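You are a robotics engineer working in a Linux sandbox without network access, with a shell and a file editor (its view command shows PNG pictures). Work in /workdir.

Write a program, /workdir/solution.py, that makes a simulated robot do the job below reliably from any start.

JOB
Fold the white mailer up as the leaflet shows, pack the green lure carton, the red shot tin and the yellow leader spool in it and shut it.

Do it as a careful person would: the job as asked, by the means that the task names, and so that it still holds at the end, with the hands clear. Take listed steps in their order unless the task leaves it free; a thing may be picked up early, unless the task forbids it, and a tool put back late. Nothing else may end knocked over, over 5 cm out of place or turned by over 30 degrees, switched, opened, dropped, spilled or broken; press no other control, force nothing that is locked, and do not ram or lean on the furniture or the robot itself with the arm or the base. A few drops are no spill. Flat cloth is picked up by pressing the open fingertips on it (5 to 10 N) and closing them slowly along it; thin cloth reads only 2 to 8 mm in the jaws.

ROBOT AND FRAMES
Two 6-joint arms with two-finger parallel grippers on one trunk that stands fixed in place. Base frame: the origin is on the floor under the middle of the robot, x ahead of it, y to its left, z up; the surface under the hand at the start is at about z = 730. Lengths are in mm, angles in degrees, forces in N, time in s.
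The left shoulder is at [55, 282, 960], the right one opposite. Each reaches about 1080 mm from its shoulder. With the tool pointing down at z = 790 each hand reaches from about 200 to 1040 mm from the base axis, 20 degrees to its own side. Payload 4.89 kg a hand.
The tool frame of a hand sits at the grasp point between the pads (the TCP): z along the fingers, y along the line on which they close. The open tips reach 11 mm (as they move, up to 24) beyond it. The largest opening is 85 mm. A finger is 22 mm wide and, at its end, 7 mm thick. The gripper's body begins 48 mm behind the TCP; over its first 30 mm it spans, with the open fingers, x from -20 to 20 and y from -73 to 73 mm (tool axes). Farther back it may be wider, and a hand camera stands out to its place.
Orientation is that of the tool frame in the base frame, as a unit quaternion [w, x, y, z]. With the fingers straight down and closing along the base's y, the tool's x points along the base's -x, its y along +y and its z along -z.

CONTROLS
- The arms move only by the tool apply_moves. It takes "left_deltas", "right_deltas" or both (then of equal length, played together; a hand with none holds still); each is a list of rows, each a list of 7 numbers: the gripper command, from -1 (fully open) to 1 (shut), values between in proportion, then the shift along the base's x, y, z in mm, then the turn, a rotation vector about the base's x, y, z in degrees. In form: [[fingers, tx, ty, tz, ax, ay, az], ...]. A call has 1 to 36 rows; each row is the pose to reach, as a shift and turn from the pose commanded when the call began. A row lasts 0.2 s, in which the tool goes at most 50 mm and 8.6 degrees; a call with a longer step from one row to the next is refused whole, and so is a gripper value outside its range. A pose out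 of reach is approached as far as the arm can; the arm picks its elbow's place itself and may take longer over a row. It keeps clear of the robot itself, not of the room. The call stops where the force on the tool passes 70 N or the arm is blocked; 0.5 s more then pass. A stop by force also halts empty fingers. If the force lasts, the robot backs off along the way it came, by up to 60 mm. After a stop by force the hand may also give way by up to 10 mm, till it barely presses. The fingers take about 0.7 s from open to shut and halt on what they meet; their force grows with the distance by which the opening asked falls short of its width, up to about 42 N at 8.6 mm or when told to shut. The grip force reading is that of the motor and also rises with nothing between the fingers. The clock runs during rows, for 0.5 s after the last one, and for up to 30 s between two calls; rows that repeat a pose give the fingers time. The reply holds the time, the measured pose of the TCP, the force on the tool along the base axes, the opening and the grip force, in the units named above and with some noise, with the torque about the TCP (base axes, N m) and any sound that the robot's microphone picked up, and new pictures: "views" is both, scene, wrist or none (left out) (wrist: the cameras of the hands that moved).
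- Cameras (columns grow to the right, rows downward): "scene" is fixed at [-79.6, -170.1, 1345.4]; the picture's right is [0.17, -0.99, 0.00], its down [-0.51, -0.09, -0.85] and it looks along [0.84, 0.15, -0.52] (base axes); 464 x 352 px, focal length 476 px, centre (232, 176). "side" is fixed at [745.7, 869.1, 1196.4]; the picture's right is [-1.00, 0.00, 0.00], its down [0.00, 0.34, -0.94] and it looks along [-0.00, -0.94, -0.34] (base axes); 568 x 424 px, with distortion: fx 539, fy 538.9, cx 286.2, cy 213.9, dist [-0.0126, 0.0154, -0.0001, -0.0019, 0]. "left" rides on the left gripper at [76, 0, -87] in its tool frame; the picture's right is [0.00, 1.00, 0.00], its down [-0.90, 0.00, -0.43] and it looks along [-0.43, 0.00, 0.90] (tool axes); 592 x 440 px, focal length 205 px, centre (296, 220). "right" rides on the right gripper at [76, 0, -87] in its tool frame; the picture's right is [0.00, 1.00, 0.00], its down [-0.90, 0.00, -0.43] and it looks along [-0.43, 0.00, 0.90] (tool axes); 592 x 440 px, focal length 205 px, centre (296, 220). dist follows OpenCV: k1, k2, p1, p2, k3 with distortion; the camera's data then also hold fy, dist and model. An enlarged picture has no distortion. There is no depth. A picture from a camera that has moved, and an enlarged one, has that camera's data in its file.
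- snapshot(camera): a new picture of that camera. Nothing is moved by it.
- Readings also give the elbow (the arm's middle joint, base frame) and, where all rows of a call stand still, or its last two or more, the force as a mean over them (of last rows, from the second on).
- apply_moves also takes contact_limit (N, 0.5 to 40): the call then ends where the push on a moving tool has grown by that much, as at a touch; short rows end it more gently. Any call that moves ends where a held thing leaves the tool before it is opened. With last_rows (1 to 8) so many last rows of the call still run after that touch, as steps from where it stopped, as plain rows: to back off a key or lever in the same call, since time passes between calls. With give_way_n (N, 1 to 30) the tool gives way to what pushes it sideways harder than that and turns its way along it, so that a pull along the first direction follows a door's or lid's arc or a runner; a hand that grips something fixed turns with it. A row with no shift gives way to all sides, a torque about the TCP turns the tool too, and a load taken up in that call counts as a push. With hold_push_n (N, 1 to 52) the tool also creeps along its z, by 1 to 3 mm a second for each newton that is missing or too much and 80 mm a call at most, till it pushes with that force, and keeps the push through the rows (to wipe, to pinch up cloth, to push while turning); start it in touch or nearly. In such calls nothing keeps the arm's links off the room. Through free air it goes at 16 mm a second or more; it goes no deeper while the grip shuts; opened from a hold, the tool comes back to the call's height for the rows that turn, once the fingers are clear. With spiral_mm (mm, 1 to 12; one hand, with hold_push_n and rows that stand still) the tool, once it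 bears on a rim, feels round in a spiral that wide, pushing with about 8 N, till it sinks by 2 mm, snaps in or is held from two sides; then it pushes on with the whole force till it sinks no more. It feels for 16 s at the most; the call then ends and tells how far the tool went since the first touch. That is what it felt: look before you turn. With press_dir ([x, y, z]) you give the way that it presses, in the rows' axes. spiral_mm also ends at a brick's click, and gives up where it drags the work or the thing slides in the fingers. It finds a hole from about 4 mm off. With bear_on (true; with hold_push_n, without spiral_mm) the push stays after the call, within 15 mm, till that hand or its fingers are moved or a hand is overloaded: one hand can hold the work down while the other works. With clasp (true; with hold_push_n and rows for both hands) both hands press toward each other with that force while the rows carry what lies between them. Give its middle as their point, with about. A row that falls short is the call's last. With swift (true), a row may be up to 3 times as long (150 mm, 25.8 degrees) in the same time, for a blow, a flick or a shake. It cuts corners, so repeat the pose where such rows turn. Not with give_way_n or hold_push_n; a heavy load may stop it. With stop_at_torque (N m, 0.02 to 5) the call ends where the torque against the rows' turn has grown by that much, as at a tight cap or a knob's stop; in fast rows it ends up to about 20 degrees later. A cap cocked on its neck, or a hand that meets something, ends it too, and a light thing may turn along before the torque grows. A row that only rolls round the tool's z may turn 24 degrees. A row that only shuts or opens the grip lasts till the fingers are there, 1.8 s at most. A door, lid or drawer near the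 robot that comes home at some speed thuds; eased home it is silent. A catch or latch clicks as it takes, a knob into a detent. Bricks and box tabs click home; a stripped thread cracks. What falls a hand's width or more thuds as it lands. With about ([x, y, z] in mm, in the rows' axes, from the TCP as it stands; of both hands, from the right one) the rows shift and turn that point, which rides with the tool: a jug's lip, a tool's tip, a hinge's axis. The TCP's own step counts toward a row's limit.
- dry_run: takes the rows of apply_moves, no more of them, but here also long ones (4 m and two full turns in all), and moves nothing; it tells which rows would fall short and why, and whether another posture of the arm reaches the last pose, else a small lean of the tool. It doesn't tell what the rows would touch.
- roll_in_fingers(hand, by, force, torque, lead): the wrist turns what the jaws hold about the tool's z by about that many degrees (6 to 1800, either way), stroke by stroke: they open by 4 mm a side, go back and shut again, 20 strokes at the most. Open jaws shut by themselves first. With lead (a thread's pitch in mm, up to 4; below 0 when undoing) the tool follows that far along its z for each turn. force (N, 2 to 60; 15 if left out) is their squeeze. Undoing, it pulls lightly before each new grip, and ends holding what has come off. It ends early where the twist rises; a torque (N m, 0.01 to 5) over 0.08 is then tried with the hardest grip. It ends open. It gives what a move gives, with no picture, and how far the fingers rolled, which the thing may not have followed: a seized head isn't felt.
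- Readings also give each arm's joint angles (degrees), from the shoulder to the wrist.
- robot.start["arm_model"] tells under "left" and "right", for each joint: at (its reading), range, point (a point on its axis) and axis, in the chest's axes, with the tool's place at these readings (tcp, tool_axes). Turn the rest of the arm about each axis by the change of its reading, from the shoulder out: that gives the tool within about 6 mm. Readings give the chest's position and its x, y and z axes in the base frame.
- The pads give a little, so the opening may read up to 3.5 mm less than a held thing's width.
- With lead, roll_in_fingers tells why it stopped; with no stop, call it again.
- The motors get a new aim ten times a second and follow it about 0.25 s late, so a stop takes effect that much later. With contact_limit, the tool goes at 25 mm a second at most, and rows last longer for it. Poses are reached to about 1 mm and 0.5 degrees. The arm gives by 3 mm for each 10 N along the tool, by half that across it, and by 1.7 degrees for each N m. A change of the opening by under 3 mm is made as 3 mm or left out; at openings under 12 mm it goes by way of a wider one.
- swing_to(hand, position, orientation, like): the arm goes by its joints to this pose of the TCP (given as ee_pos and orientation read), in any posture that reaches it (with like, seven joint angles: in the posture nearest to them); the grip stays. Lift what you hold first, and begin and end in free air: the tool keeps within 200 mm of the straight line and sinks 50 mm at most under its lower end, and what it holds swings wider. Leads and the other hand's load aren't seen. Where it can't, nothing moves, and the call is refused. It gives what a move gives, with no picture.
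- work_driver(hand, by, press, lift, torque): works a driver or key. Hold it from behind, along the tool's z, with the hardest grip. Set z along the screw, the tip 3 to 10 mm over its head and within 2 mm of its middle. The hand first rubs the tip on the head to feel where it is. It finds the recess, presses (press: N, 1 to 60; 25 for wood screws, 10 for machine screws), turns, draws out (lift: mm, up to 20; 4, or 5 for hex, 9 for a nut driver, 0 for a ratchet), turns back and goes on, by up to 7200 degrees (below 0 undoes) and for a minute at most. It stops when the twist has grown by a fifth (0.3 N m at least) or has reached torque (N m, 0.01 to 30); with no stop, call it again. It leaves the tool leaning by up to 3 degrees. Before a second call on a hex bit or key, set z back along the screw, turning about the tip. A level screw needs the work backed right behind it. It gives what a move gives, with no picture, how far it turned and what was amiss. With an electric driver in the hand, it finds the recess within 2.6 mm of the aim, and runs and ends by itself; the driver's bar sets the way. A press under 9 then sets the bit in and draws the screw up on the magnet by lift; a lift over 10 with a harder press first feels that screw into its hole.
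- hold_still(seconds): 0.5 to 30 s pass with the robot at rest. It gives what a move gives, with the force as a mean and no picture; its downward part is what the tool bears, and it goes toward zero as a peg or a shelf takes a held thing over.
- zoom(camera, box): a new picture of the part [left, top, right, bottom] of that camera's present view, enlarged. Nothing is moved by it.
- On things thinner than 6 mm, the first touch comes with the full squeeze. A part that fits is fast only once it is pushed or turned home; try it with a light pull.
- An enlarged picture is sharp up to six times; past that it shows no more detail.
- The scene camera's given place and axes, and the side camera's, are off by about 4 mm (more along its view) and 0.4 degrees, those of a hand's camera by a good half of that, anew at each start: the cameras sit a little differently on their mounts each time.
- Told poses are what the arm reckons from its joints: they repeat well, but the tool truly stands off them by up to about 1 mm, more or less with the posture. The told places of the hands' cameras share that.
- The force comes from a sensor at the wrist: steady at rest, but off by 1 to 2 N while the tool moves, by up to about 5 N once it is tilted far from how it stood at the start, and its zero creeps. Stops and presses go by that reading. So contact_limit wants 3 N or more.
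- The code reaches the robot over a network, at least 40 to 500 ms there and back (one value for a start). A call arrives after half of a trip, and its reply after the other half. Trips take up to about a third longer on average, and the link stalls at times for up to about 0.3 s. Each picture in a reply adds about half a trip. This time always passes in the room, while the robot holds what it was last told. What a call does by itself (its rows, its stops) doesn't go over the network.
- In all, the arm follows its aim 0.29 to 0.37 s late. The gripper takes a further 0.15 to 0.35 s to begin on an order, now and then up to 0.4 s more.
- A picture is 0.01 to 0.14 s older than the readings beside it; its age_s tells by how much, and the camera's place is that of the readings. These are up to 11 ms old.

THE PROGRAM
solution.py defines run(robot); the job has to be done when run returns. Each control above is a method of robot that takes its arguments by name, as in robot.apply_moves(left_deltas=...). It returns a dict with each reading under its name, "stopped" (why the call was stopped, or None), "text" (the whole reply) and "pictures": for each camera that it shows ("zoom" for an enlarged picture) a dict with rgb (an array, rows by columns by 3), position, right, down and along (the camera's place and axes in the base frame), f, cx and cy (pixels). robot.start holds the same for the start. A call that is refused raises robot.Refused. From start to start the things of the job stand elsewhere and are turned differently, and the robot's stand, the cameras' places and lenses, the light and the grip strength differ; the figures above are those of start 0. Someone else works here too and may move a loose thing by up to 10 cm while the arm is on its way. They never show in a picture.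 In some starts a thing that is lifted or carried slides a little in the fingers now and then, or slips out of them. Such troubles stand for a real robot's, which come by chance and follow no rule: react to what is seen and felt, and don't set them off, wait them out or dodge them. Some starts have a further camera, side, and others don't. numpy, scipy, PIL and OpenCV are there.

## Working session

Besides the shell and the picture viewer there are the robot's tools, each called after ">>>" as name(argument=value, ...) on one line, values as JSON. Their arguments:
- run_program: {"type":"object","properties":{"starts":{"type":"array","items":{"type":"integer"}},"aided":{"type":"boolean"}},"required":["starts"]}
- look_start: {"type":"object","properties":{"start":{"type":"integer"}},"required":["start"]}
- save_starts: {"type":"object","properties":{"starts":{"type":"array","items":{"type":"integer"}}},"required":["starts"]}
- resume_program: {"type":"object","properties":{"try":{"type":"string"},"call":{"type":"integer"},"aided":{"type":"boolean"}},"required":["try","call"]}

Start 0 reads:
time_s: 0.0
left_ee_pos: [584.9, 267.2, 979.5]
left_orientation: [0.0, 0.0, 1.0, 0.0]
left_wrist_force: [0.0, 0.0, 0.0]
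left_ft_torque: [0.0, 0.0, 0.0]
left_grip_width: 85.3
left_gripper_force: 0.0
left_joint angles: [2.0, 9.6, 0.0, 104.1, 113.7, 90.0, 2.0]
left_elbow: [130.9, 409.8, 1379.0]
right_ee_pos: [587.5, -340.9, 986.9]
right_orientation: [0.0, 0.0, 1.0, 0.0]
right_wrist_force: [0.0, 0.0, 0.0]
right_ft_torque: [0.0, 0.0, 0.0]
right_grip_width: 85.3
right_gripper_force: 0.0
right_joint angles: [-6.0, 7.5, 0.0, 105.4, 112.9, 90.0, -5.9]
right_elbow: [115.9, -419.1, 1381.0]
chest position: [-0.2, -0.1, 960.0]
chest axes: [[1.0, -0.0002, 0.0], [0.0002, 1.0, 0.0], [0.0, 0.0, 1.0]]
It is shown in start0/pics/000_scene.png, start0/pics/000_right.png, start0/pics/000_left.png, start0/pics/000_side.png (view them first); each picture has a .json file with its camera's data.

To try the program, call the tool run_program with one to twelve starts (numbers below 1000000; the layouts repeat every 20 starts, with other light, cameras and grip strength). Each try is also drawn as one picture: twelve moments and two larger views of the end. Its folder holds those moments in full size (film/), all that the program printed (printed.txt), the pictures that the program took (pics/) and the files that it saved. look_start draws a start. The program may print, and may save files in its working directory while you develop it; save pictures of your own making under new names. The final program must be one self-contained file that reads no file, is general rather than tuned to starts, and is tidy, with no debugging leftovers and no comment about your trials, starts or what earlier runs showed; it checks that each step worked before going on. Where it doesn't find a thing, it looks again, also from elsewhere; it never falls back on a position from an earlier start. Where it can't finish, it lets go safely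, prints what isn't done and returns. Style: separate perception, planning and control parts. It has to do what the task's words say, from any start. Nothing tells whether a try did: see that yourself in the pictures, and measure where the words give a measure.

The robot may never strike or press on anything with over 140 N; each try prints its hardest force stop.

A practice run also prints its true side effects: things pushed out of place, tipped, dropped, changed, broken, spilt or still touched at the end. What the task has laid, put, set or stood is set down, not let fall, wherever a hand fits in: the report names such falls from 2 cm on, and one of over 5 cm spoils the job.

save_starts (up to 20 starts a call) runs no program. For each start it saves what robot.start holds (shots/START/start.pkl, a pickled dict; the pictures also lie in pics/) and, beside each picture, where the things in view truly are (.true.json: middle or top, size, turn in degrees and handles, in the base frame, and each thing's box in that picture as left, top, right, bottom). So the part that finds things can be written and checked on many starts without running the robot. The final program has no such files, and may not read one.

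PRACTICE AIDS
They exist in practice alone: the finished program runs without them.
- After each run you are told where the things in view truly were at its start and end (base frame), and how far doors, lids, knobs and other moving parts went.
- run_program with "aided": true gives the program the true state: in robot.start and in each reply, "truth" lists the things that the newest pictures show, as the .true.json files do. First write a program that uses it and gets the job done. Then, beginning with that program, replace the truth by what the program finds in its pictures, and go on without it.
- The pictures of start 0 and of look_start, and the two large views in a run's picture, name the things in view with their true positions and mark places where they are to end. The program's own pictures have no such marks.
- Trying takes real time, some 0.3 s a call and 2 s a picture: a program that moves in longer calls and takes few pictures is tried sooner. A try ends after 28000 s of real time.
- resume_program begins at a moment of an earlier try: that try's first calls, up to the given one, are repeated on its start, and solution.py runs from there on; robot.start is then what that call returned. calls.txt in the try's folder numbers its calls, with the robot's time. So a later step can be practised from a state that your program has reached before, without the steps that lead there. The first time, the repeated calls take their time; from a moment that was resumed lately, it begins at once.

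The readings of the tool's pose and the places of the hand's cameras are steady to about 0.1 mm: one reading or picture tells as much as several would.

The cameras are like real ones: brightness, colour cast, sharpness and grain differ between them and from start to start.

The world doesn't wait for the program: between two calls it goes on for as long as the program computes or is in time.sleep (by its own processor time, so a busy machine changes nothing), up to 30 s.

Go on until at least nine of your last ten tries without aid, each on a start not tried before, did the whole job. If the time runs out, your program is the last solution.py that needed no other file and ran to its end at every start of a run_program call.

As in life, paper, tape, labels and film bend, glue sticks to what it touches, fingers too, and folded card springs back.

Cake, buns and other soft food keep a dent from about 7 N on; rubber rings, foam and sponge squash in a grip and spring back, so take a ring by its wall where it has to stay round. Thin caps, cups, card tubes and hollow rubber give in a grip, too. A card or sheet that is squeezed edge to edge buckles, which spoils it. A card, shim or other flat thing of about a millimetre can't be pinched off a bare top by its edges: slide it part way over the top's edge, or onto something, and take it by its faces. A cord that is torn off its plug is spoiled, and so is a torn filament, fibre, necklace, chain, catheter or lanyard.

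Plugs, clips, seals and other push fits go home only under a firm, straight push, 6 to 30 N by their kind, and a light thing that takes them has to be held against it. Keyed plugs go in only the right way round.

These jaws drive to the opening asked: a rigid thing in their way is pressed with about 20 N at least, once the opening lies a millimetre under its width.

```bash
cd /workdir; ls -laR . | head -50; cat start0/pics/*.json; nproc; free -g; python3 -V
```

```text
.:
total 16
drwxr-xr-x  4 agent agent 4096 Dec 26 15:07 .
drwxr-xr-x 22 root  root  4096 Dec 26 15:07 ..
drwxr-xr-x  2 agent agent 4096 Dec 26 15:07 pics
drwxr-xr-x  3 agent agent 4096 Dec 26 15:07 start0

./pics:
total 8
drwxr-xr-x 2 agent agent 4096 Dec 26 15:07 .
drwxr-xr-x 4 agent agent 4096 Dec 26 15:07 ..

./start0:
total 12
drwxr-xr-x 3 agent agent 4096 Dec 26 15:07 .
drwxr-xr-x 4 agent agent 4096 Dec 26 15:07 ..
drwxr-xr-x 2 agent agent 4096 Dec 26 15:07 pics

./start0/pics:
total 1488
drwxr-xr-x 2 agent agent   4096 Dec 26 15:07 .
drwxr-xr-x 3 agent agent   4096 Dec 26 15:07 ..
-rw-r--r-- 1 agent agent    193 Jan  1  1970 000_left.json
-rw-r--r-- 1 agent agent 383241 Jan  1  1970 000_left.png
-rw-r--r-- 1 agent agent    194 Jan  1  1970 000_right.json
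-rw-r--r-- 1 agent agent 381498 Jan  1  1970 000_right.png
-rw-r--r-- 1 agent agent    196 Jan  1  1970 000_scene.json
-rw-r--r-- 1 agent agent 299043 Jan  1  1970 000_scene.png
-rw-r--r-- 1 agent agent    273 Jan  1  1970 000_side.json
-rw-r--r-- 1 agent agent 424165 Jan  1  1970 000_side.png
{"position": [509.2, 267.2, 1067.2], "right": [0.0009, 1.0, 0.0009], "down": [0.9027, -0.0012, 0.4302], "along": [0.4302, 0.0004, -0.9027], "f": 205.2, "cx": 296.0, "cy": 220.0, "age_s": 0.028}{"position": [513.2, -341.2, 1073.9], "right": [0.0012, 1.0, 0.0008], "down": [0.9034, -0.0015, 0.4289], "along": [0.4289, 0.0002, -0.9034], "f": 205.2, "cx": 296.0, "cy": 220.0, "age_s": 0.052}{"position": [-79.6, -170.1, 1345.4], "right": [0.1707, -0.9853, 0.0], "down": [-0.5143, -0.0891, -0.8529], "along": [0.8404, 0.1456, -0.522], "f": 476.3, "cx": 232.0, "cy": 176.0, "age_s": 0.072}{"position": [745.7, 869.1, 1196.4], "right": [-1.0, 0.0034, 0.0], "down": [0.0012, 0.3444, -0.9388], "along": [-0.0032, -0.9388, -0.3444], "f": 539.0, "cx": 286.2, "cy": 213.9, "fy": 538.9, "dist": [-0.0126, 0.0154, -0.0001, -0.0019, 0], "model": "radial", "age_s": 0.078}2
               total        used        free      shared  buff/cache   available
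Mem:               3           0           3           0           0           3
Swap:              0           0           0
Python 3.13.15
```

View /workdir/start0/pics/000_scene.png

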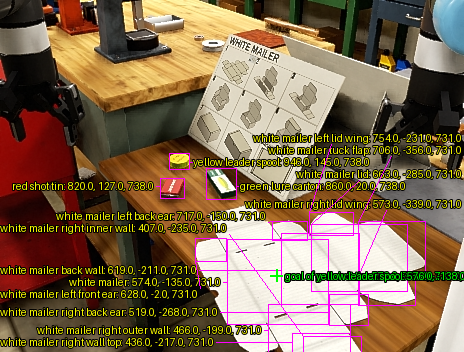

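View /workdir/start0/pics/000_right.png

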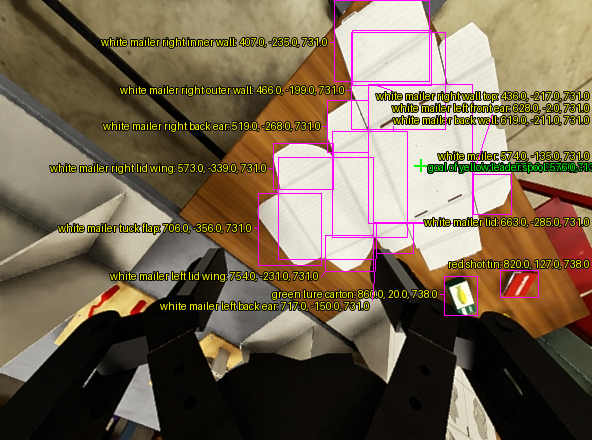

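View /workdir/start0/pics/000_left.png

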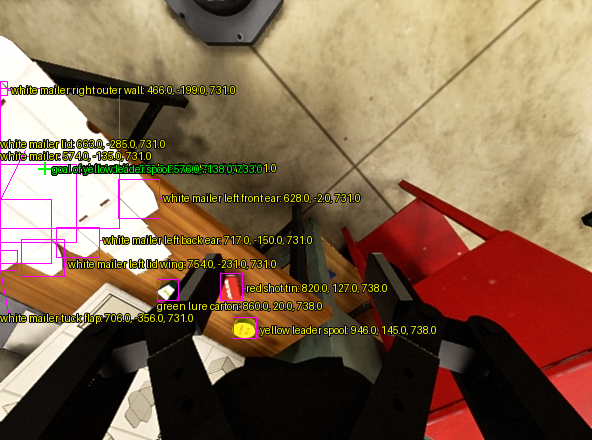

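View /workdir/start0/pics/000_side.png

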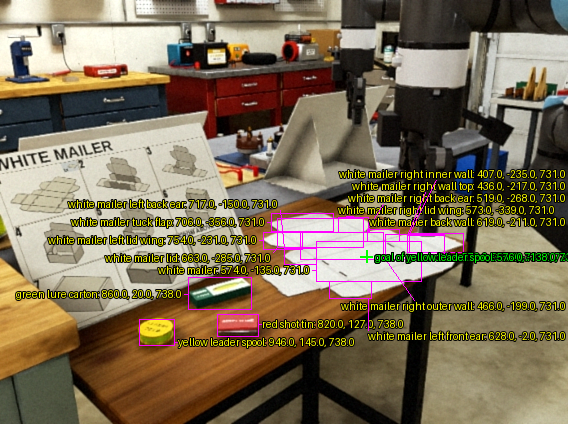

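>>> save_starts(starts=[0,1,2,3,4,5,6,7,8,9,10,11,12,13,14,15,16,17,18,19])

```text
shots/0: start.pkl, pics/000_scene.true.json, pics/000_right.true.json, pics/000_left.true.json, pics/000_side.true.json
shots/1: start.pkl, pics/000_scene.true.json, pics/000_right.true.json, pics/000_left.true.json, pics/000_side.true.json
shots/2: start.pkl, pics/000_scene.true.json, pics/000_right.true.json, pics/000_left.true.json, pics/000_side.true.json
shots/3: start.pkl, pics/000_scene.true.json, pics/000_right.true.json, pics/000_left.true.json, pics/000_side.true.json
shots/4: start.pkl, pics/000_scene.true.json, pics/000_right.true.json, pics/000_left.true.json, pics/000_side.true.json
shots/5: start.pkl, pics/000_scene.true.json, pics/000_right.true.json, pics/000_left.true.json, pics/000_side.true.json
shots/6: start.pkl, pics/000_scene.true.json, pics/000_right.true.json, pics/000_left.true.json, pics/000_side.true.json
shots/7: start.pkl, pics/000_scene.true.json, pics/000_right.true.json, pics/000_left.true.json, pics/000_side.true.json
shots/8: start.pkl, pics/000_scene.true.json, pics/000_right.true.json, pics/000_left.true.json, pics/000_side.true.json
shots/9: start.pkl, pics/000_scene.true.json, pics/000_right.true.json, pics/000_left.true.json, pics/000_side.true.json
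shots/10: start.pkl, pics/000_scene.true.json, pics/000_right.true.json, pics/000_left.true.json, pics/000_side.true.json
shots/11: start.pkl, pics/000_scene.true.json, pics/000_right.true.json, pics/000_left.true.json, pics/000_side.true.json
shots/12: start.pkl, pics/000_scene.true.json, pics/000_right.true.json, pics/000_left.true.json, pics/000_side.true.json
shots/13: start.pkl, pics/000_scene.true.json, pics/000_right.true.json, pics/000_left.true.json, pics/000_side.true.json
shots/14: start.pkl, pics/000_scene.true.json, pics/000_right.true.json, pics/000_left.true.json, pics/000_side.true.json
shots/15: start.pkl, pics/000_scene.true.json, pics/000_right.true.json, pics/000_left.true.json, pics/000_side.true.json
shots/16: start.pkl, pics/000_scene.true.json, pics/000_right.true.json, pics/000_left.true.json, pics/000_side.true.json
shots/17: start.pkl, pics/000_scene.true.json, pics/000_right.true.json, pics/000_left.true.json, pics/000_side.true.json
shots/18: start.pkl, pics/000_scene.true.json, pics/000_right.true.json, pics/000_left.true.json, pics/000_side.true.json
shots/19: start.pkl, pics/000_scene.true.json, pics/000_right.true.json, pics/000_left.true.json, pics/000_side.true.json
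```

```bash
cd /workdir; ls -R shots/0; for c in scene right left side; do echo $c; cat shots/0/pics/000_$c.true.json; echo; done; python3 -c "
import pickle
s=pickle.load(open('shots/0/start.pkl','rb'))
for k,v in s.items():
    if k=='pictures':
        for c,p in v.items(): print(c,{kk:(vv if kk!='rgb' else vv.shape) for kk,vv in p.items()})
    else: print(k,v)
"
```

```text
shots/0:
pics
start.pkl

shots/0/pics:
000_left.json
000_left.png
000_left.true.json
000_right.json
000_right.png
000_right.true.json
000_scene.json
000_scene.png
000_scene.true.json
000_side.json
000_side.png
000_side.true.json
scene
{"time_s": 0.0, "things": [{"name": "white mailer", "centre": [574.0, -135.0, 731.0], "size": [186.0, 113.0, 3.0], "yaw": -149.0, "tilt": 0, "foot_top_z": [730.0, 733.0], "box": [227, 239, 328, 324]}, {"name": "green lure carton", "centre": [860.0, 20.0, 738.0], "size": [105.0, 36.0, 17.0], "yaw": -148.0, "tilt": 0, "foot_top_z": [730.0, 747.0], "box": [206, 168, 236, 199]}, {"name": "white mailer inside", "top": [576.0, -138.0, 733.0], "size": [142.0, 86.0], "yaw": -149.0}, {"name": "red shot tin", "centre": [820.0, 127.0, 738.0], "size": [64.0, 44.0, 16.0], "yaw": 2.0, "tilt": 0, "foot_top_z": [730.0, 746.0], "box": [160, 178, 184, 198]}, {"name": "yellow leader spool", "centre": [946.0, 145.0, 738.0], "size": [52.0, 52.0, 16.0], "yaw": 161.0, "tilt": 0, "foot_top_z": [730.0, 746.0], "box": [169, 153, 189, 169]}, {"name": "white mailer right lid wing", "centre": [573.0, -339.0, 731.0], "handles": [[559.0, -361.0, 731.0]], "moves": "turns", "axis": [-0.51, 0.86, 0.0], "pivot": [592.0, -325.0, 731.0], "now": 0.0, "shut_open": [90.0, 0.0], "box": [358, 276, 415, 305]}, {"name": "white mailer lid", "centre": [663.0, -285.0, 731.0], "moves": "turns", "axis": [-0.86,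 -0.51, 0.0], "pivot": [635.0, -238.0, 731.0], "now": -0.0, "shut_open": [90.0, 0.0], "box": [311, 224, 407, 291]}, {"name": "white mailer right back ear", "centre": [519.0, -268.0, 731.0], "handles": [[501.0, -275.0, 731.0]], "moves": "turns", "axis": [-0.51, 0.86, 0.0], "pivot": [542.0, -257.0, 731.0], "now": 0.0, "shut_open": [90.0, 0.0], "box": [329, 294, 368, 325]}, {"name": "white mailer tuck flap", "centre": [706.0, -356.0, 731.0], "handles": [[716.0, -373.0, 731.0]], "moves": "turns", "axis": [-0.86, -0.51, 0.0], "pivot": [691.0, -332.0, 731.0], "now": -0.0, "shut_open": [90.0, 0.0], "box": [358, 221, 425, 273]}, {"name": "white mailer back wall", "centre": [619.0, -211.0, 731.0], "moves": "turns", "axis": [-0.86, -0.51, 0.0], "pivot": [603.0, -184.0, 731.0], "now": -0.0, "shut_open": [90.0, 0.0], "box": [281, 233, 359, 304]}, {"name": "white mailer right outer wall", "centre": [466.0, -199.0, 731.0], "moves": "turns", "axis": [-0.51, 0.86, 0.0], "pivot": [494.0, -183.0, 731.0], "now": -0.0, "shut_open": [90.0, 0.0], "box": [268, 304, 350, 352]}, {"name": "white mailer right wall top", "centre": [436.0, -217.0, 731.0], "moves": "turns", "axis": [-0.51, 0.86, 0.0], "pivot": [439.0, -215.0, 731.0], "now": 0.0, "shut_open": [90.0, 0.0], "box": [292, 333, 350, 352]}, {"name": "white mailer left lid wing", "centre": [754.0, -231.0, 731.0], "handles": [[779.0, -229.0, 731.0]], "moves": "turns", "axis": [0.51, -0.86, 0.0], "pivot": [733.0, -241.0, 731.0], "now": 0.0, "shut_open": [90.0, 0.0], "box": [309, 212, 353, 235]}, {"name": "white mailer right inner wall", "centre": [407.0, -235.0, 731.0], "handles": [[387.0, -247.0, 731.0]], "moves": "turns", "axis": [-0.51, 0.86, 0.0], "pivot": [434.0, -219.0, 731.0], "now": 0.0, "shut_open": [90.0, 0.0], "box": [303, 336, 361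, 352]}, {"name": "white mailer left back ear", "centre": [717.0, -150.0, 731.0], "handles": [[731.0, -137.0, 731.0]], "moves": "turns", "axis": [0.51, -0.86, 0.0], "pivot": [696.0, -165.0, 731.0], "now": 0.0, "shut_open": [90.0, 0.0], "box": [272, 221, 307, 240]}, {"name": "white mailer left front ear", "centre": [628.0, -2.0, 731.0], "handles": [[646.0, 5.0, 731.0]], "moves": "turns", "axis": [0.51, -0.86, 0.0], "pivot": [605.0, -13.0, 731.0], "now": -0.0, "shut_open": [90.0, 0.0], "box": [195, 238, 226, 261]}]}
right
{"time_s": 0.0, "things": [{"name": "white mailer", "centre": [574.0, -135.0, 731.0], "size": [186.0, 113.0, 3.0], "yaw": -149.0, "tilt": 0, "foot_top_z": [730.0, 733.0], "box": [368, 84, 472, 223]}, {"name": "green lure carton", "centre": [860.0, 20.0, 738.0], "size": [105.0, 36.0, 17.0], "yaw": -148.0, "tilt": 0, "foot_top_z": [730.0, 747.0], "box": [444, 276, 477, 315]}, {"name": "white mailer inside", "top": [576.0, -138.0, 733.0], "size": [142.0, 86.0], "yaw": -149.0}, {"name": "red shot tin", "centre": [820.0, 127.0, 738.0], "size": [64.0, 44.0, 16.0], "yaw": 2.0, "tilt": 0, "foot_top_z": [730.0, 746.0], "box": [500, 270, 538, 297]}, {"name": "yellow leader spool", "centre": [946.0, 145.0, 738.0], "size": [52.0, 52.0, 16.0], "yaw": 161.0, "tilt": 0, "foot_top_z": [730.0, 746.0]}, {"name": "white mailer right lid wing", "centre": [573.0, -339.0, 731.0], "handles": [[559.0, -361.0, 731.0]], "moves": "turns", "axis": [-0.51, 0.86, 0.0], "pivot": [592.0, -325.0, 731.0], "now": 0.0, "shut_open": [90.0, 0.0], "box": [273, 143, 333, 189]}, {"name": "white mailer lid", "centre": [663.0, -285.0, 731.0], "moves": "turns", "axis": [-0.86, -0.51, 0.0], "pivot": [635.0, -238.0, 731.0], "now": -0.0, "shut_open": [90.0, 0.0], "box": [278, 157, 373, 259]}, {"name":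 "white mailer right back ear", "centre": [519.0, -268.0, 731.0], "handles": [[501.0, -275.0, 731.0]], "moves": "turns", "axis": [-0.51, 0.86, 0.0], "pivot": [542.0, -257.0, 731.0], "now": 0.0, "shut_open": [90.0, 0.0], "box": [327, 100, 368, 152]}, {"name": "white mailer tuck flap", "centre": [706.0, -356.0, 731.0], "handles": [[716.0, -373.0, 731.0]], "moves": "turns", "axis": [-0.86, -0.51, 0.0], "pivot": [691.0, -332.0, 731.0], "now": -0.0, "shut_open": [90.0, 0.0], "box": [258, 193, 321, 265]}, {"name": "white mailer back wall", "centre": [619.0, -211.0, 731.0], "moves": "turns", "axis": [-0.86, -0.51, 0.0], "pivot": [603.0, -184.0, 731.0], "now": -0.0, "shut_open": [90.0, 0.0], "box": [332, 131, 407, 237]}, {"name": "white mailer right outer wall", "centre": [466.0, -199.0, 731.0], "moves": "turns", "axis": [-0.51, 0.86, 0.0], "pivot": [494.0, -183.0, 731.0], "now": -0.0, "shut_open": [90.0, 0.0], "box": [351, 32, 445, 129]}, {"name": "white mailer right wall top", "centre": [436.0, -217.0, 731.0], "moves": "turns", "axis": [-0.51, 0.86, 0.0], "pivot": [439.0, -215.0, 731.0], "now": 0.0, "shut_open": [90.0, 0.0], "box": [352, 30, 431, 85]}, {"name": "white mailer left lid wing", "centre": [754.0, -231.0, 731.0], "handles": [[779.0, -229.0, 731.0]], "moves": "turns", "axis": [0.51, -0.86, 0.0], "pivot": [733.0, -241.0, 731.0], "now": 0.0, "shut_open": [90.0, 0.0], "box": [325, 235, 373, 271]}, {"name": "white mailer right inner wall", "centre": [407.0, -235.0, 731.0], "handles": [[387.0, -247.0, 731.0]], "moves": "turns", "axis": [-0.51, 0.86, 0.0], "pivot": [434.0, -219.0, 731.0], "now": 0.0, "shut_open": [90.0, 0.0], "box": [334, 0, 429, 81]}, {"name": "white mailer left back ear", "centre": [717.0, -150.0, 731.0], "handles": [[731.0, -137.0, 731.0]], "moves": "turns",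 "axis": [0.51, -0.86, 0.0], "pivot": [696.0, -165.0, 731.0], "now": 0.0, "shut_open": [90.0, 0.0], "box": [376, 223, 413, 253]}, {"name": "white mailer left front ear", "centre": [628.0, -2.0, 731.0], "handles": [[646.0, 5.0, 731.0]], "moves": "turns", "axis": [0.51, -0.86, 0.0], "pivot": [605.0, -13.0, 731.0], "now": -0.0, "shut_open": [90.0, 0.0], "box": [473, 174, 511, 214]}]}
left
{"time_s": 0.0, "things": [{"name": "white mailer", "centre": [574.0, -135.0, 731.0], "size": [186.0, 113.0, 3.0], "yaw": -149.0, "tilt": 0, "foot_top_z": [730.0, 733.0], "box": [0, 88, 119, 228]}, {"name": "green lure carton", "centre": [860.0, 20.0, 738.0], "size": [105.0, 36.0, 17.0], "yaw": -148.0, "tilt": 0, "foot_top_z": [730.0, 747.0], "box": [157, 279, 178, 300]}, {"name": "white mailer inside", "top": [576.0, -138.0, 733.0], "size": [142.0, 86.0], "yaw": -149.0}, {"name": "red shot tin", "centre": [820.0, 127.0, 738.0], "size": [64.0, 44.0, 16.0], "yaw": 2.0, "tilt": 0, "foot_top_z": [730.0, 746.0], "box": [220, 273, 242, 300]}, {"name": "yellow leader spool", "centre": [946.0, 145.0, 738.0], "size": [52.0, 52.0, 16.0], "yaw": 161.0, "tilt": 0, "foot_top_z": [730.0, 746.0], "box": [233, 317, 256, 338]}, {"name": "white mailer right lid wing", "centre": [573.0, -339.0, 731.0], "handles": [[559.0, -361.0, 731.0]], "moves": "turns", "axis": [-0.51, 0.86, 0.0], "pivot": [592.0, -325.0, 731.0], "now": 0.0, "shut_open": [90.0, 0.0]}, {"name": "white mailer lid", "centre": [663.0, -285.0, 731.0], "moves": "turns", "axis": [-0.86, -0.51, 0.0], "pivot": [635.0, -238.0, 731.0], "now": -0.0, "shut_open": [90.0, 0.0], "box": [0, 199, 51, 263]}, {"name": "white mailer right back ear", "centre": [519.0, -268.0, 731.0], "handles": [[501.0, -275.0, 731.0]], "moves": "turns", "axis": [-0.51, 0.86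, 0.0], "pivot": [542.0, -257.0, 731.0], "now": 0.0, "shut_open": [90.0, 0.0]}, {"name": "white mailer tuck flap", "centre": [706.0, -356.0, 731.0], "handles": [[716.0, -373.0, 731.0]], "moves": "turns", "axis": [-0.86, -0.51, 0.0], "pivot": [691.0, -332.0, 731.0], "now": -0.0, "shut_open": [90.0, 0.0], "box": [0, 250, 17, 270]}, {"name": "white mailer back wall", "centre": [619.0, -211.0, 731.0], "moves": "turns", "axis": [-0.86, -0.51, 0.0], "pivot": [603.0, -184.0, 731.0], "now": -0.0, "shut_open": [90.0, 0.0], "box": [0, 164, 76, 242]}, {"name": "white mailer right outer wall", "centre": [466.0, -199.0, 731.0], "moves": "turns", "axis": [-0.51, 0.86, 0.0], "pivot": [494.0, -183.0, 731.0], "now": -0.0, "shut_open": [90.0, 0.0], "box": [0, 81, 7, 95]}, {"name": "white mailer right wall top", "centre": [436.0, -217.0, 731.0], "moves": "turns", "axis": [-0.51, 0.86, 0.0], "pivot": [439.0, -215.0, 731.0], "now": 0.0, "shut_open": [90.0, 0.0]}, {"name": "white mailer left lid wing", "centre": [754.0, -231.0, 731.0], "handles": [[779.0, -229.0, 731.0]], "moves": "turns", "axis": [0.51, -0.86, 0.0], "pivot": [733.0, -241.0, 731.0], "now": 0.0, "shut_open": [90.0, 0.0], "box": [21, 239, 64, 276]}, {"name": "white mailer right inner wall", "centre": [407.0, -235.0, 731.0], "handles": [[387.0, -247.0, 731.0]], "moves": "turns", "axis": [-0.51, 0.86, 0.0], "pivot": [434.0, -219.0, 731.0], "now": 0.0, "shut_open": [90.0, 0.0]}, {"name": "white mailer left back ear", "centre": [717.0, -150.0, 731.0], "handles": [[731.0, -137.0, 731.0]], "moves": "turns", "axis": [0.51, -0.86, 0.0], "pivot": [696.0, -165.0, 731.0], "now": 0.0, "shut_open": [90.0, 0.0], "box": [56, 227, 99, 257]}, {"name": "white mailer left front ear", "centre": [628.0, -2.0, 731.0], "handles": [[646.0, 5.0, 731.0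]], "moves": "turns", "axis": [0.51, -0.86, 0.0], "pivot": [605.0, -13.0, 731.0], "now": -0.0, "shut_open": [90.0, 0.0], "box": [118, 179, 159, 218]}]}
side
{"time_s": 0.0, "things": [{"name": "white mailer", "centre": [574.0, -135.0, 731.0], "size": [186.0, 113.0, 3.0], "yaw": -149.0, "tilt": 0, "foot_top_z": [730.0, 733.0], "box": [316, 241, 421, 281]}, {"name": "green lure carton", "centre": [860.0, 20.0, 738.0], "size": [105.0, 36.0, 17.0], "yaw": -148.0, "tilt": 0, "foot_top_z": [730.0, 747.0], "box": [188, 277, 251, 309]}, {"name": "white mailer inside", "top": [576.0, -138.0, 733.0], "size": [142.0, 86.0], "yaw": -149.0}, {"name": "red shot tin", "centre": [820.0, 127.0, 738.0], "size": [64.0, 44.0, 16.0], "yaw": 2.0, "tilt": 0, "foot_top_z": [730.0, 746.0], "box": [217, 314, 258, 336]}, {"name": "yellow leader spool", "centre": [946.0, 145.0, 738.0], "size": [52.0, 52.0, 16.0], "yaw": 161.0, "tilt": 0, "foot_top_z": [730.0, 746.0], "box": [139, 319, 174, 345]}, {"name": "white mailer right lid wing", "centre": [573.0, -339.0, 731.0], "handles": [[559.0, -361.0, 731.0]], "moves": "turns", "axis": [-0.51, 0.86, 0.0], "pivot": [592.0, -325.0, 731.0], "now": 0.0, "shut_open": [90.0, 0.0], "box": [338, 217, 368, 232]}, {"name": "white mailer lid", "centre": [663.0, -285.0, 731.0], "moves": "turns", "axis": [-0.86, -0.51, 0.0], "pivot": [635.0, -238.0, 731.0], "now": -0.0, "shut_open": [90.0, 0.0], "box": [277, 218, 363, 247]}, {"name": "white mailer right back ear", "centre": [519.0, -268.0, 731.0], "handles": [[501.0, -275.0, 731.0]], "moves": "turns", "axis": [-0.51, 0.86, 0.0], "pivot": [542.0, -257.0, 731.0], "now": 0.0, "shut_open": [90.0, 0.0], "box": [367, 229, 399, 241]}, {"name": "white mailer tuck flap", "centre": [706.0, -356.0, 731.0], "handles": [[716.0,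 -373.0, 731.0]], "moves": "turns", "axis": [-0.86, -0.51, 0.0], "pivot": [691.0, -332.0, 731.0], "now": -0.0, "shut_open": [90.0, 0.0], "box": [271, 213, 333, 231]}, {"name": "white mailer back wall", "centre": [619.0, -211.0, 731.0], "moves": "turns", "axis": [-0.86, -0.51, 0.0], "pivot": [603.0, -184.0, 731.0], "now": -0.0, "shut_open": [90.0, 0.0], "box": [300, 232, 383, 259]}, {"name": "white mailer right outer wall", "centre": [466.0, -199.0, 731.0], "moves": "turns", "axis": [-0.51, 0.86, 0.0], "pivot": [494.0, -183.0, 731.0], "now": -0.0, "shut_open": [90.0, 0.0], "box": [385, 234, 444, 259]}, {"name": "white mailer right wall top", "centre": [436.0, -217.0, 731.0], "moves": "turns", "axis": [-0.51, 0.86, 0.0], "pivot": [439.0, -215.0, 731.0], "now": 0.0, "shut_open": [90.0, 0.0], "box": [407, 235, 444, 252]}, {"name": "white mailer left lid wing", "centre": [754.0, -231.0, 731.0], "handles": [[779.0, -229.0, 731.0]], "moves": "turns", "axis": [0.51, -0.86, 0.0], "pivot": [733.0, -241.0, 731.0], "now": 0.0, "shut_open": [90.0, 0.0], "box": [263, 232, 302, 249]}, {"name": "white mailer right inner wall", "centre": [407.0, -235.0, 731.0], "handles": [[387.0, -247.0, 731.0]], "moves": "turns", "axis": [-0.51, 0.86, 0.0], "pivot": [434.0, -219.0, 731.0], "now": 0.0, "shut_open": [90.0, 0.0], "box": [409, 233, 463, 252]}, {"name": "white mailer left back ear", "centre": [717.0, -150.0, 731.0], "handles": [[731.0, -137.0, 731.0]], "moves": "turns", "axis": [0.51, -0.86, 0.0], "pivot": [696.0, -165.0, 731.0], "now": 0.0, "shut_open": [90.0, 0.0], "box": [284, 248, 316, 264]}, {"name": "white mailer left front ear", "centre": [628.0, -2.0, 731.0], "handles": [[646.0, 5.0, 731.0]], "moves": "turns", "axis": [0.51, -0.86, 0.0], "pivot": [605.0, -13.0, 731.0], "now": -0.0,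 "shut_open": [90.0, 0.0], "box": [329, 281, 371, 298]}]}
stopped None
text time_s: 0.0
left_ee_pos: [584.9, 267.2, 979.5]
left_orientation: [0.0, 0.0, 1.0, 0.0]
left_wrist_force: [0.0, 0.0, 0.0]
left_ft_torque: [0.0, 0.0, 0.0]
left_grip_width: 85.3
left_gripper_force: 0.0
left_joint angles: [2.0, 9.6, 0.0, 104.1, 113.7, 90.0, 2.0]
left_elbow: [130.9, 409.8, 1379.0]
right_ee_pos: [587.5, -340.9, 986.9]
right_orientation: [0.0, 0.0, 1.0, 0.0]
right_wrist_force: [0.0, 0.0, 0.0]
right_ft_torque: [0.0, 0.0, 0.0]
right_grip_width: 85.3
right_gripper_force: 0.0
right_joint angles: [-6.0, 7.5, 0.0, 105.4, 112.9, 90.0, -5.9]
right_elbow: [115.9, -419.1, 1381.0]
chest position: [-0.2, -0.1, 960.0]
chest axes: [[1.0, -0.0002, 0.0], [0.0002, 1.0, 0.0], [0.0, 0.0, 1.0]]
time_s 0.0
left_ee_pos [584.9, 267.2, 979.5]
left_orientation [0.0, 0.0, 1.0, 0.0]
left_wrist_force [0.0, 0.0, 0.0]
left_ft_torque [0.0, 0.0, 0.0]
left_grip_width 85.3
left_gripper_force 0.0
left_joint angles [2.0, 9.6, 0.0, 104.1, 113.7, 90.0, 2.0]
left_elbow [130.9, 409.8, 1379.0]
right_ee_pos [587.5, -340.9, 986.9]
right_orientation [0.0, 0.0, 1.0, 0.0]
right_wrist_force [0.0, 0.0, 0.0]
right_ft_torque [0.0, 0.0, 0.0]
right_grip_width 85.3
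right_gripper_force 0.0
right_joint angles [-6.0, 7.5, 0.0, 105.4, 112.9, 90.0, -5.9]
right_elbow [115.9, -419.1, 1381.0]
chest position [-0.2, -0.1, 960.0]
chest axes [[1.0, -0.0002, 0.0], [0.0002, 1.0, 0.0], [0.0, 0.0, 1.0]]
scene {'position': array([ -79.6, -170.1, 1345.4]), 'right': array([ 0.1707, -0.9853,  0.    ]), 'down': array([-0.5143, -0.0891, -0.8529]), 'along': array([ 0.8404,  0.1456, -0.522 ]), 'f': 476.3, 'cx': 232.0, 'cy': 176.0, 'age_s': 0.072, 'rgb': (352, 464, 3)}
right {'position': array([ 513.2, -341.2, 1073.9]), 'right': array([1.2e-03, 1.0e+00, 8.0e-04]), 'down': array([ 0.9034, -0.0015,  0.4289]), 'along': array([ 4.289e-01,  2.000e-04, -9.034e-01]), 'f': 205.2, 'cx': 296.0, 'cy': 220.0, 'age_s': 0.052, 'rgb': (440, 592, 3)}
left {'position': array([ 509.2,  267.2, 1067.2]), 'right': array([9.e-04, 1.e+00, 9.e-04]), 'down': array([ 0.9027, -0.0012,  0.4302]), 'along': array([ 4.302e-01,  4.000e-04, -9.027e-01]), 'f': 205.2, 'cx': 296.0, 'cy': 220.0, 'age_s': 0.028, 'rgb': (440, 592, 3)}
side {'position': array([ 745.7,  869.1, 1196.4]), 'right': array([-1.    ,  0.0034,  0.    ]), 'down': array([ 0.0012,  0.3444, -0.9388]), 'along': array([-0.0032, -0.9388, -0.3444]), 'f': 539.0, 'cx': 286.2, 'cy': 213.9, 'fy': 538.9, 'dist': array([-0.0126,  0.0154, -0.0001, -0.0019,  0.    ]), 'model': 'radial', 'age_s': 0.078, 'rgb': (424, 568, 3)}
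arm_model {'left': {'at': [2.04, 9.62, 0.0, 104.08, 113.71, 90.0, 2.03], 'range': [[-170.0, 170.0], [-95.0, 112.0], [0.0, 0.0], [2.0, 164.0], [-66.0, 273.0], [-170.0, 170.0], [-175.0, 175.0]], 'point': [[60.0, 420.0, 0.0], [55.1, 282.1, 0.0], [55.1, 282.1, 0.0], [130.7, 410.5, 419.0], [489.4, 397.7, 261.5], [484.9, 270.8, 261.5], [584.9, 267.2, 161.5]], 'axis': [[0.0, 0.0, -1.0], [0.0356, 0.9994, 0.0], [0.0, 0.0, 0.0], [0.0356, 0.9994, 0.0], [-0.0356, -0.9994, 0.0], [0.9994, -0.0356, 0.0003], [-0.0003, 0.0001, 1.0]], 'slides': [False, False, False, False, False, False, False], 'tcp': [584.9, 267.2, 19.5], 'tool_axes': [[-1.0, 0.0003, -0.0003], [0.0003, 1.0, -0.0001], [0.0003, -0.0001, -1.0]]}, 'right': {'at': [-5.98, 7.49, 0.0, 105.4, 112.86, 90.02, -5.95], 'range': [[-170.0, 170.0], [-95.0, 112.0], [0.0, 0.0], [2.0, 164.0], [-66.0, 273.0], [-170.0, 170.0], [-175.0, 175.0]], 'point': [[60.0, -420.0, 0.0], [74.4, -282.8, 0.0], [74.4, -282.8, 0.0], [115.9, -418.8, 421.4], [475.0, -456.4, 268.9], [488.3, -330.1, 268.9], [587.7, -340.6, 168.8]], 'axis': [[0.0, 0.0, 1.0], [0.1041, 0.9946, 0.0], [0.0, 0.0, 0.0], [0.1041, 0.9946, 0.0], [-0.1041, -0.9946, 0.0], [-0.9946, 0.1041, 0.0006], [-0.0006, -0.0003, -1.0]], 'slides': [False, False, False, False, False, False, False], 'tcp': [587.6, -340.6, 26.8], 'tool_axes': [[-1.0, 0.0006, 0.0006], [0.0006, 1.0, -0.0003], [-0.0006, -0.0003, -1.0]]}}
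```

```bash
cd /workdir; mkdir -p tmp; cat > tmp/ov.py <<'E'
import pickle, json, numpy as np, glob
from PIL import Image
for i in range(20):
    s=pickle.load(open(f'shots/{i}/start.pkl','rb'))
    t=json.load(open(f'shots/{i}/pics/000_scene.true.json'))['things']
    d={x['name']:x for x in t}
    print(i, list(s['pictures']), s['left_ee_pos'], s['right_ee_pos'], s['pictures']['scene']['position'])
    for n,x in d.items():
        if 'size' in x: print('   ',n,x.get('centre',x.get('top')),x['size'],x['yaw'])
ims=[Image.open(f'shots/{i}/pics/000_scene.png').convert('RGB') for i in range(20)]
W=Image.new('RGB',(464*4,352*5))
for i,im in enumerate(ims): W.paste(im,(464*(i%4),352*(i//4)))
W.save('tmp/scenes.png')
E
python3 tmp/ov.py
```

```text
0 ['scene', 'right', 'left', 'side'] [584.9, 267.2, 979.5] [587.5, -340.9, 986.9] [ -79.6 -170.1 1345.4]
    white mailer [574.0, -135.0, 731.0] [186.0, 113.0, 3.0] -149.0
    green lure carton [860.0, 20.0, 738.0] [105.0, 36.0, 17.0] -148.0
    white mailer inside [576.0, -138.0, 733.0] [142.0, 86.0] -149.0
    red shot tin [820.0, 127.0, 738.0] [64.0, 44.0, 16.0] 2.0
    yellow leader spool [946.0, 145.0, 738.0] [52.0, 52.0, 16.0] 161.0
1 ['scene', 'right', 'left', 'side'] [587.6, 283.5, 1010.2] [541.5, -143.0, 1042.9] [ 826.2  808.6 1452.9]
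    white mailer [587.0, -100.0, 731.0] [186.0, 113.0, 3.0] -142.0
    green lure carton [795.0, 124.0, 738.0] [105.0, 36.0, 17.0] -48.0
    white mailer inside [590.0, -103.0, 733.0] [142.0, 86.0] -142.0
    red shot tin [840.0, 220.0, 738.0] [64.0, 44.0, 16.0] -64.0
    yellow leader spool [948.0, 307.0, 738.0] [52.0, 52.0, 16.0] 15.0
2 ['scene', 'right', 'left', 'side'] [652.0, 270.1, 1054.0] [629.1, -309.0, 976.3] [ 943.7  885.  1708.1]
    white mailer [551.0, -189.0, 731.0] [186.0, 113.0, 3.0] -144.0
    green lure carton [924.0, 117.0, 738.0] [105.0, 36.0, 17.0] 107.0
    white mailer inside [553.0, -193.0, 733.0] [142.0, 86.0] -144.0
    red shot tin [795.0, 83.0, 738.0] [64.0, 44.0, 16.0] 6.0
    yellow leader spool [804.0, -35.0, 738.0] [52.0, 52.0, 16.0] 124.0
3 ['scene', 'right', 'left', 'side'] [719.7, 304.9, 972.3] [571.3, -333.7, 970.8] [ 970.6  532.4 1531.5]
    white mailer [522.0, -180.0, 731.0] [186.0, 113.0, 3.0] -142.0
    green lure carton [786.0, -27.0, 738.0] [105.0, 36.0, 17.0] -70.0
    white mailer inside [525.0, -183.0, 733.0] [142.0, 86.0] -142.0
    red shot tin [881.0, 87.0, 738.0] [64.0, 44.0, 16.0] -104.0
    yellow leader spool [731.0, 90.0, 738.0] [52.0, 52.0, 16.0] -112.0
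4 ['scene', 'right', 'left', 'side'] [573.9, 204.8, 1069.6] [670.1, -398.0, 984.6] [ 921.8  741.9 1365.1]
    white mailer [490.0, -194.0, 731.0] [186.0, 113.0, 3.0] -138.0
    green lure carton [621.0, 53.0, 738.0] [105.0, 36.0, 17.0] -7.0
    white mailer inside [493.0, -197.0, 733.0] [142.0, 86.0] -138.0
    red shot tin [790.0, 111.0, 738.0] [64.0, 44.0, 16.0] -151.0
    yellow leader spool [735.0, 223.0, 738.0] [52.0, 52.0, 16.0] 47.0
    reel foot [911.0, -532.0, 766.0] [68.0, 22.0, 56.0] 45.0
    leaflet [970.0, -270.0, 863.0] [420.0, 193.0, 265.0] 45.0
    red lead boot [740.0, -688.0, 754.0] [26.0, 16.0, 32.0] -45.0
5 ['scene', 'right', 'left', 'side'] [562.4, 209.2, 1007.0] [564.7, -213.5, 1070.4] [ 782.5  698.1 1462.7]
    white mailer [672.0, -99.0, 731.0] [186.0, 113.0, 3.0] -139.0
    green lure carton [911.0, 47.0, 738.0] [105.0, 36.0, 17.0] -42.0
    white mailer inside [674.0, -102.0, 733.0] [142.0, 86.0] -139.0
    red shot tin [997.0, 63.0, 738.0] [64.0, 44.0, 16.0] -123.0
    yellow leader spool [983.0, 170.0, 738.0] [52.0, 52.0, 16.0] 99.0
6 ['scene', 'right', 'left', 'side'] [577.7, 293.4, 1021.7] [580.5, -201.5, 1003.1] [-161.6  110.9 1382.1]
    white mailer [536.0, -49.0, 731.0] [186.0, 113.0, 3.0] -147.0
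    green lure carton [803.0, 215.0, 738.0] [105.0, 36.0, 17.0] -46.0
    white mailer inside [538.0, -52.0, 733.0] [142.0, 86.0] -147.0
    red shot tin [685.0, 237.0, 738.0] [64.0, 44.0, 16.0] -153.0
    yellow leader spool [613.0, 178.0, 738.0] [52.0, 52.0, 16.0] 153.0
7 ['scene', 'right', 'left', 'side'] [630.7, 209.0, 1058.2] [658.8, -332.8, 1063.0] [ 864.4  570.7 1633.8]
    white mailer [621.0, -210.0, 731.0] [186.0, 113.0, 3.0] -138.0
    green lure carton [818.0, 62.0, 738.0] [105.0, 36.0, 17.0] 112.0
    white mailer inside [624.0, -213.0, 733.0] [142.0, 86.0] -138.0
    red shot tin [917.0, 183.0, 738.0] [64.0, 44.0, 16.0] 143.0
    yellow leader spool [691.0, 45.0, 738.0] [52.0, 52.0, 16.0] 57.0
8 ['scene', 'right', 'left', 'side'] [658.8, 222.8, 1059.6] [627.9, -315.3, 1022.3] [ 837.6  506.4 1660.4]
    white mailer [605.0, -201.0, 731.0] [186.0, 113.0, 3.0] -134.0
    green lure carton [949.0, 183.0, 738.0] [105.0, 36.0, 17.0] 179.0
    white mailer inside [608.0, -203.0, 733.0] [142.0, 86.0] -134.0
    red shot tin [863.0, 59.0, 738.0] [64.0, 44.0, 16.0] -102.0
    yellow leader spool [767.0, 84.0, 738.0] [52.0, 52.0, 16.0] -142.0
9 ['scene', 'right', 'left', 'side'] [582.8, 296.8, 968.4] [621.9, -285.5, 980.1] [  33.8   65.5 1477.9]
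    white mailer [524.0, -110.0, 731.0] [186.0, 113.0, 3.0] -129.0
    green lure carton [796.0, 165.0, 738.0] [105.0, 36.0, 17.0] 24.0
    white mailer inside [527.0, -112.0, 733.0] [142.0, 86.0] -129.0
    red shot tin [891.0, 283.0, 738.0] [64.0, 44.0, 16.0] -89.0
    yellow leader spool [842.0, 57.0, 738.0] [52.0, 52.0, 16.0] 61.0
10 ['scene', 'right', 'left', 'side'] [540.5, 147.9, 1064.7] [587.9, -259.8, 972.3] [1008.1  917.9 1716.1]
    white mailer [560.0, -176.0, 731.0] [186.0, 113.0, 3.0] -148.0
    green lure carton [661.0, 51.0, 738.0] [105.0, 36.0, 17.0] 156.0
    white mailer inside [562.0, -179.0, 733.0] [142.0, 86.0] -148.0
    red shot tin [877.0, 109.0, 738.0] [64.0, 44.0, 16.0] 12.0
    yellow leader spool [805.0, 176.0, 738.0] [52.0, 52.0, 16.0] 34.0
11 ['scene', 'right', 'left', 'side'] [621.6, 244.2, 1005.8] [546.5, -351.7, 1010.0] [ 831.8  592.7 1516.8]
    white mailer [607.0, -209.0, 731.0] [186.0, 113.0, 3.0] -155.0
    green lure carton [774.0, 14.0, 738.0] [105.0, 36.0, 17.0] -100.0
    white mailer inside [609.0, -212.0, 733.0] [142.0, 86.0] -155.0
    red shot tin [856.0, 138.0, 738.0] [64.0, 44.0, 16.0] 104.0
    yellow leader spool [942.0, 86.0, 738.0] [52.0, 52.0, 16.0] 101.0
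12 ['scene', 'right', 'left', 'side'] [659.3, 268.0, 1006.8] [602.4, -396.3, 1066.4] [ 853.5 -699.8 1393.3]
    white mailer [458.0, -162.0, 731.0] [186.0, 113.0, 3.0] -127.0
    green lure carton [697.0, 87.0, 738.0] [105.0, 36.0, 17.0] -16.0
    white mailer inside [461.0, -164.0, 733.0] [142.0, 86.0] -127.0
    red shot tin [750.0, -27.0, 738.0] [64.0, 44.0, 16.0] 144.0
    yellow leader spool [833.0, 61.0, 738.0] [52.0, 52.0, 16.0] 64.0
13 ['scene', 'right', 'left', 'side'] [719.4, 328.8, 995.9] [598.1, -255.5, 983.0] [ 137.5  -66.8 1540.7]
    white mailer [610.0, -49.0, 731.0] [186.0, 113.0, 3.0] -146.0
    green lure carton [904.0, 83.0, 738.0] [105.0, 36.0, 17.0] 41.0
    white mailer inside [612.0, -53.0, 733.0] [142.0, 86.0] -146.0
    red shot tin [937.0, 296.0, 738.0] [64.0, 44.0, 16.0] 56.0
    yellow leader spool [870.0, 205.0, 738.0] [52.0, 52.0, 16.0] -94.0
14 ['scene', 'right', 'left', 'side'] [575.3, 282.7, 1045.5] [636.3, -354.4, 990.9] [  50.9 -131.7 1474.3]
    white mailer [618.0, -161.0, 731.0] [186.0, 113.0, 3.0] -135.0
    green lure carton [806.0, 38.0, 738.0] [105.0, 36.0, 17.0] 153.0
    white mailer inside [620.0, -163.0, 733.0] [142.0, 86.0] -135.0
    red shot tin [847.0, 122.0, 738.0] [64.0, 44.0, 16.0] 144.0
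    yellow leader spool [879.0, 205.0, 738.0] [52.0, 52.0, 16.0] 151.0
15 ['scene', 'right', 'left', 'side'] [550.4, 256.8, 1057.2] [669.0, -260.5, 988.6] [ 849.1  591.5 1568.5]
    white mailer [605.0, -158.0, 731.0] [186.0, 113.0, 3.0] -129.0
    green lure carton [818.0, 83.0, 738.0] [105.0, 36.0, 17.0] -118.0
    white mailer inside [608.0, -160.0, 733.0] [142.0, 86.0] -129.0
    red shot tin [981.0, 131.0, 738.0] [64.0, 44.0, 16.0] 88.0
    yellow leader spool [861.0, 208.0, 738.0] [52.0, 52.0, 16.0] 68.0
16 ['scene', 'right', 'left', 'side'] [534.4, 168.4, 1051.8] [568.7, -377.9, 992.8] [ 676.4  649.6 1472.4]
    white mailer [498.0, -184.0, 731.0] [186.0, 113.0, 3.0] -158.0
    green lure carton [610.0, 16.0, 738.0] [105.0, 36.0, 17.0] -131.0
    white mailer inside [500.0, -188.0, 733.0] [142.0, 86.0] -158.0
    red shot tin [722.0, 102.0, 738.0] [64.0, 44.0, 16.0] 96.0
    yellow leader spool [762.0, -38.0, 738.0] [52.0, 52.0, 16.0] 145.0
17 ['scene', 'right', 'left', 'side'] [588.2, 156.3, 992.7] [611.0, -329.5, 1000.3] [ 988.6 1000.7 1525.9]
    white mailer [523.0, -174.0, 731.0] [186.0, 113.0, 3.0] -132.0
    green lure carton [794.0, -34.0, 738.0] [105.0, 36.0, 17.0] -55.0
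    white mailer inside [526.0, -177.0, 733.0] [142.0, 86.0] -132.0
    red shot tin [855.0, 63.0, 738.0] [64.0, 44.0, 16.0] 169.0
    yellow leader spool [825.0, 154.0, 738.0] [52.0, 52.0, 16.0] -43.0
18 ['scene', 'right', 'left', 'side'] [207.7, 917.9, 983.0] [559.2, 43.8, 972.4] [ 999.8  918.  1490.3]
    white mailer [362.0, 234.0, 731.0] [186.0, 113.0, 3.0] -104.0
    green lure carton [320.0, 570.0, 738.0] [105.0, 36.0, 17.0] 169.0
    white mailer inside [366.0, 233.0, 733.0] [142.0, 86.0] -104.0
    red shot tin [433.0, 619.0, 738.0] [64.0, 44.0, 16.0] -45.0
    yellow leader spool [316.0, 650.0, 738.0] [52.0, 52.0, 16.0] 95.0
19 ['scene', 'right', 'left', 'side'] [708.8, 364.6, 1017.4] [642.8, -292.9, 1063.1] [-360.9 -227.  1532.4]
    white mailer [545.0, -108.0, 731.0] [186.0, 113.0, 3.0] -129.0
    green lure carton [793.0, 98.0, 738.0] [105.0, 36.0, 17.0] -3.0
    white mailer inside [548.0, -110.0, 733.0] [142.0, 86.0] -129.0
    red shot tin [862.0, 244.0, 738.0] [64.0, 44.0, 16.0] -48.0
    yellow leader spool [756.0, 233.0, 738.0] [52.0, 52.0, 16.0] -101.0
```

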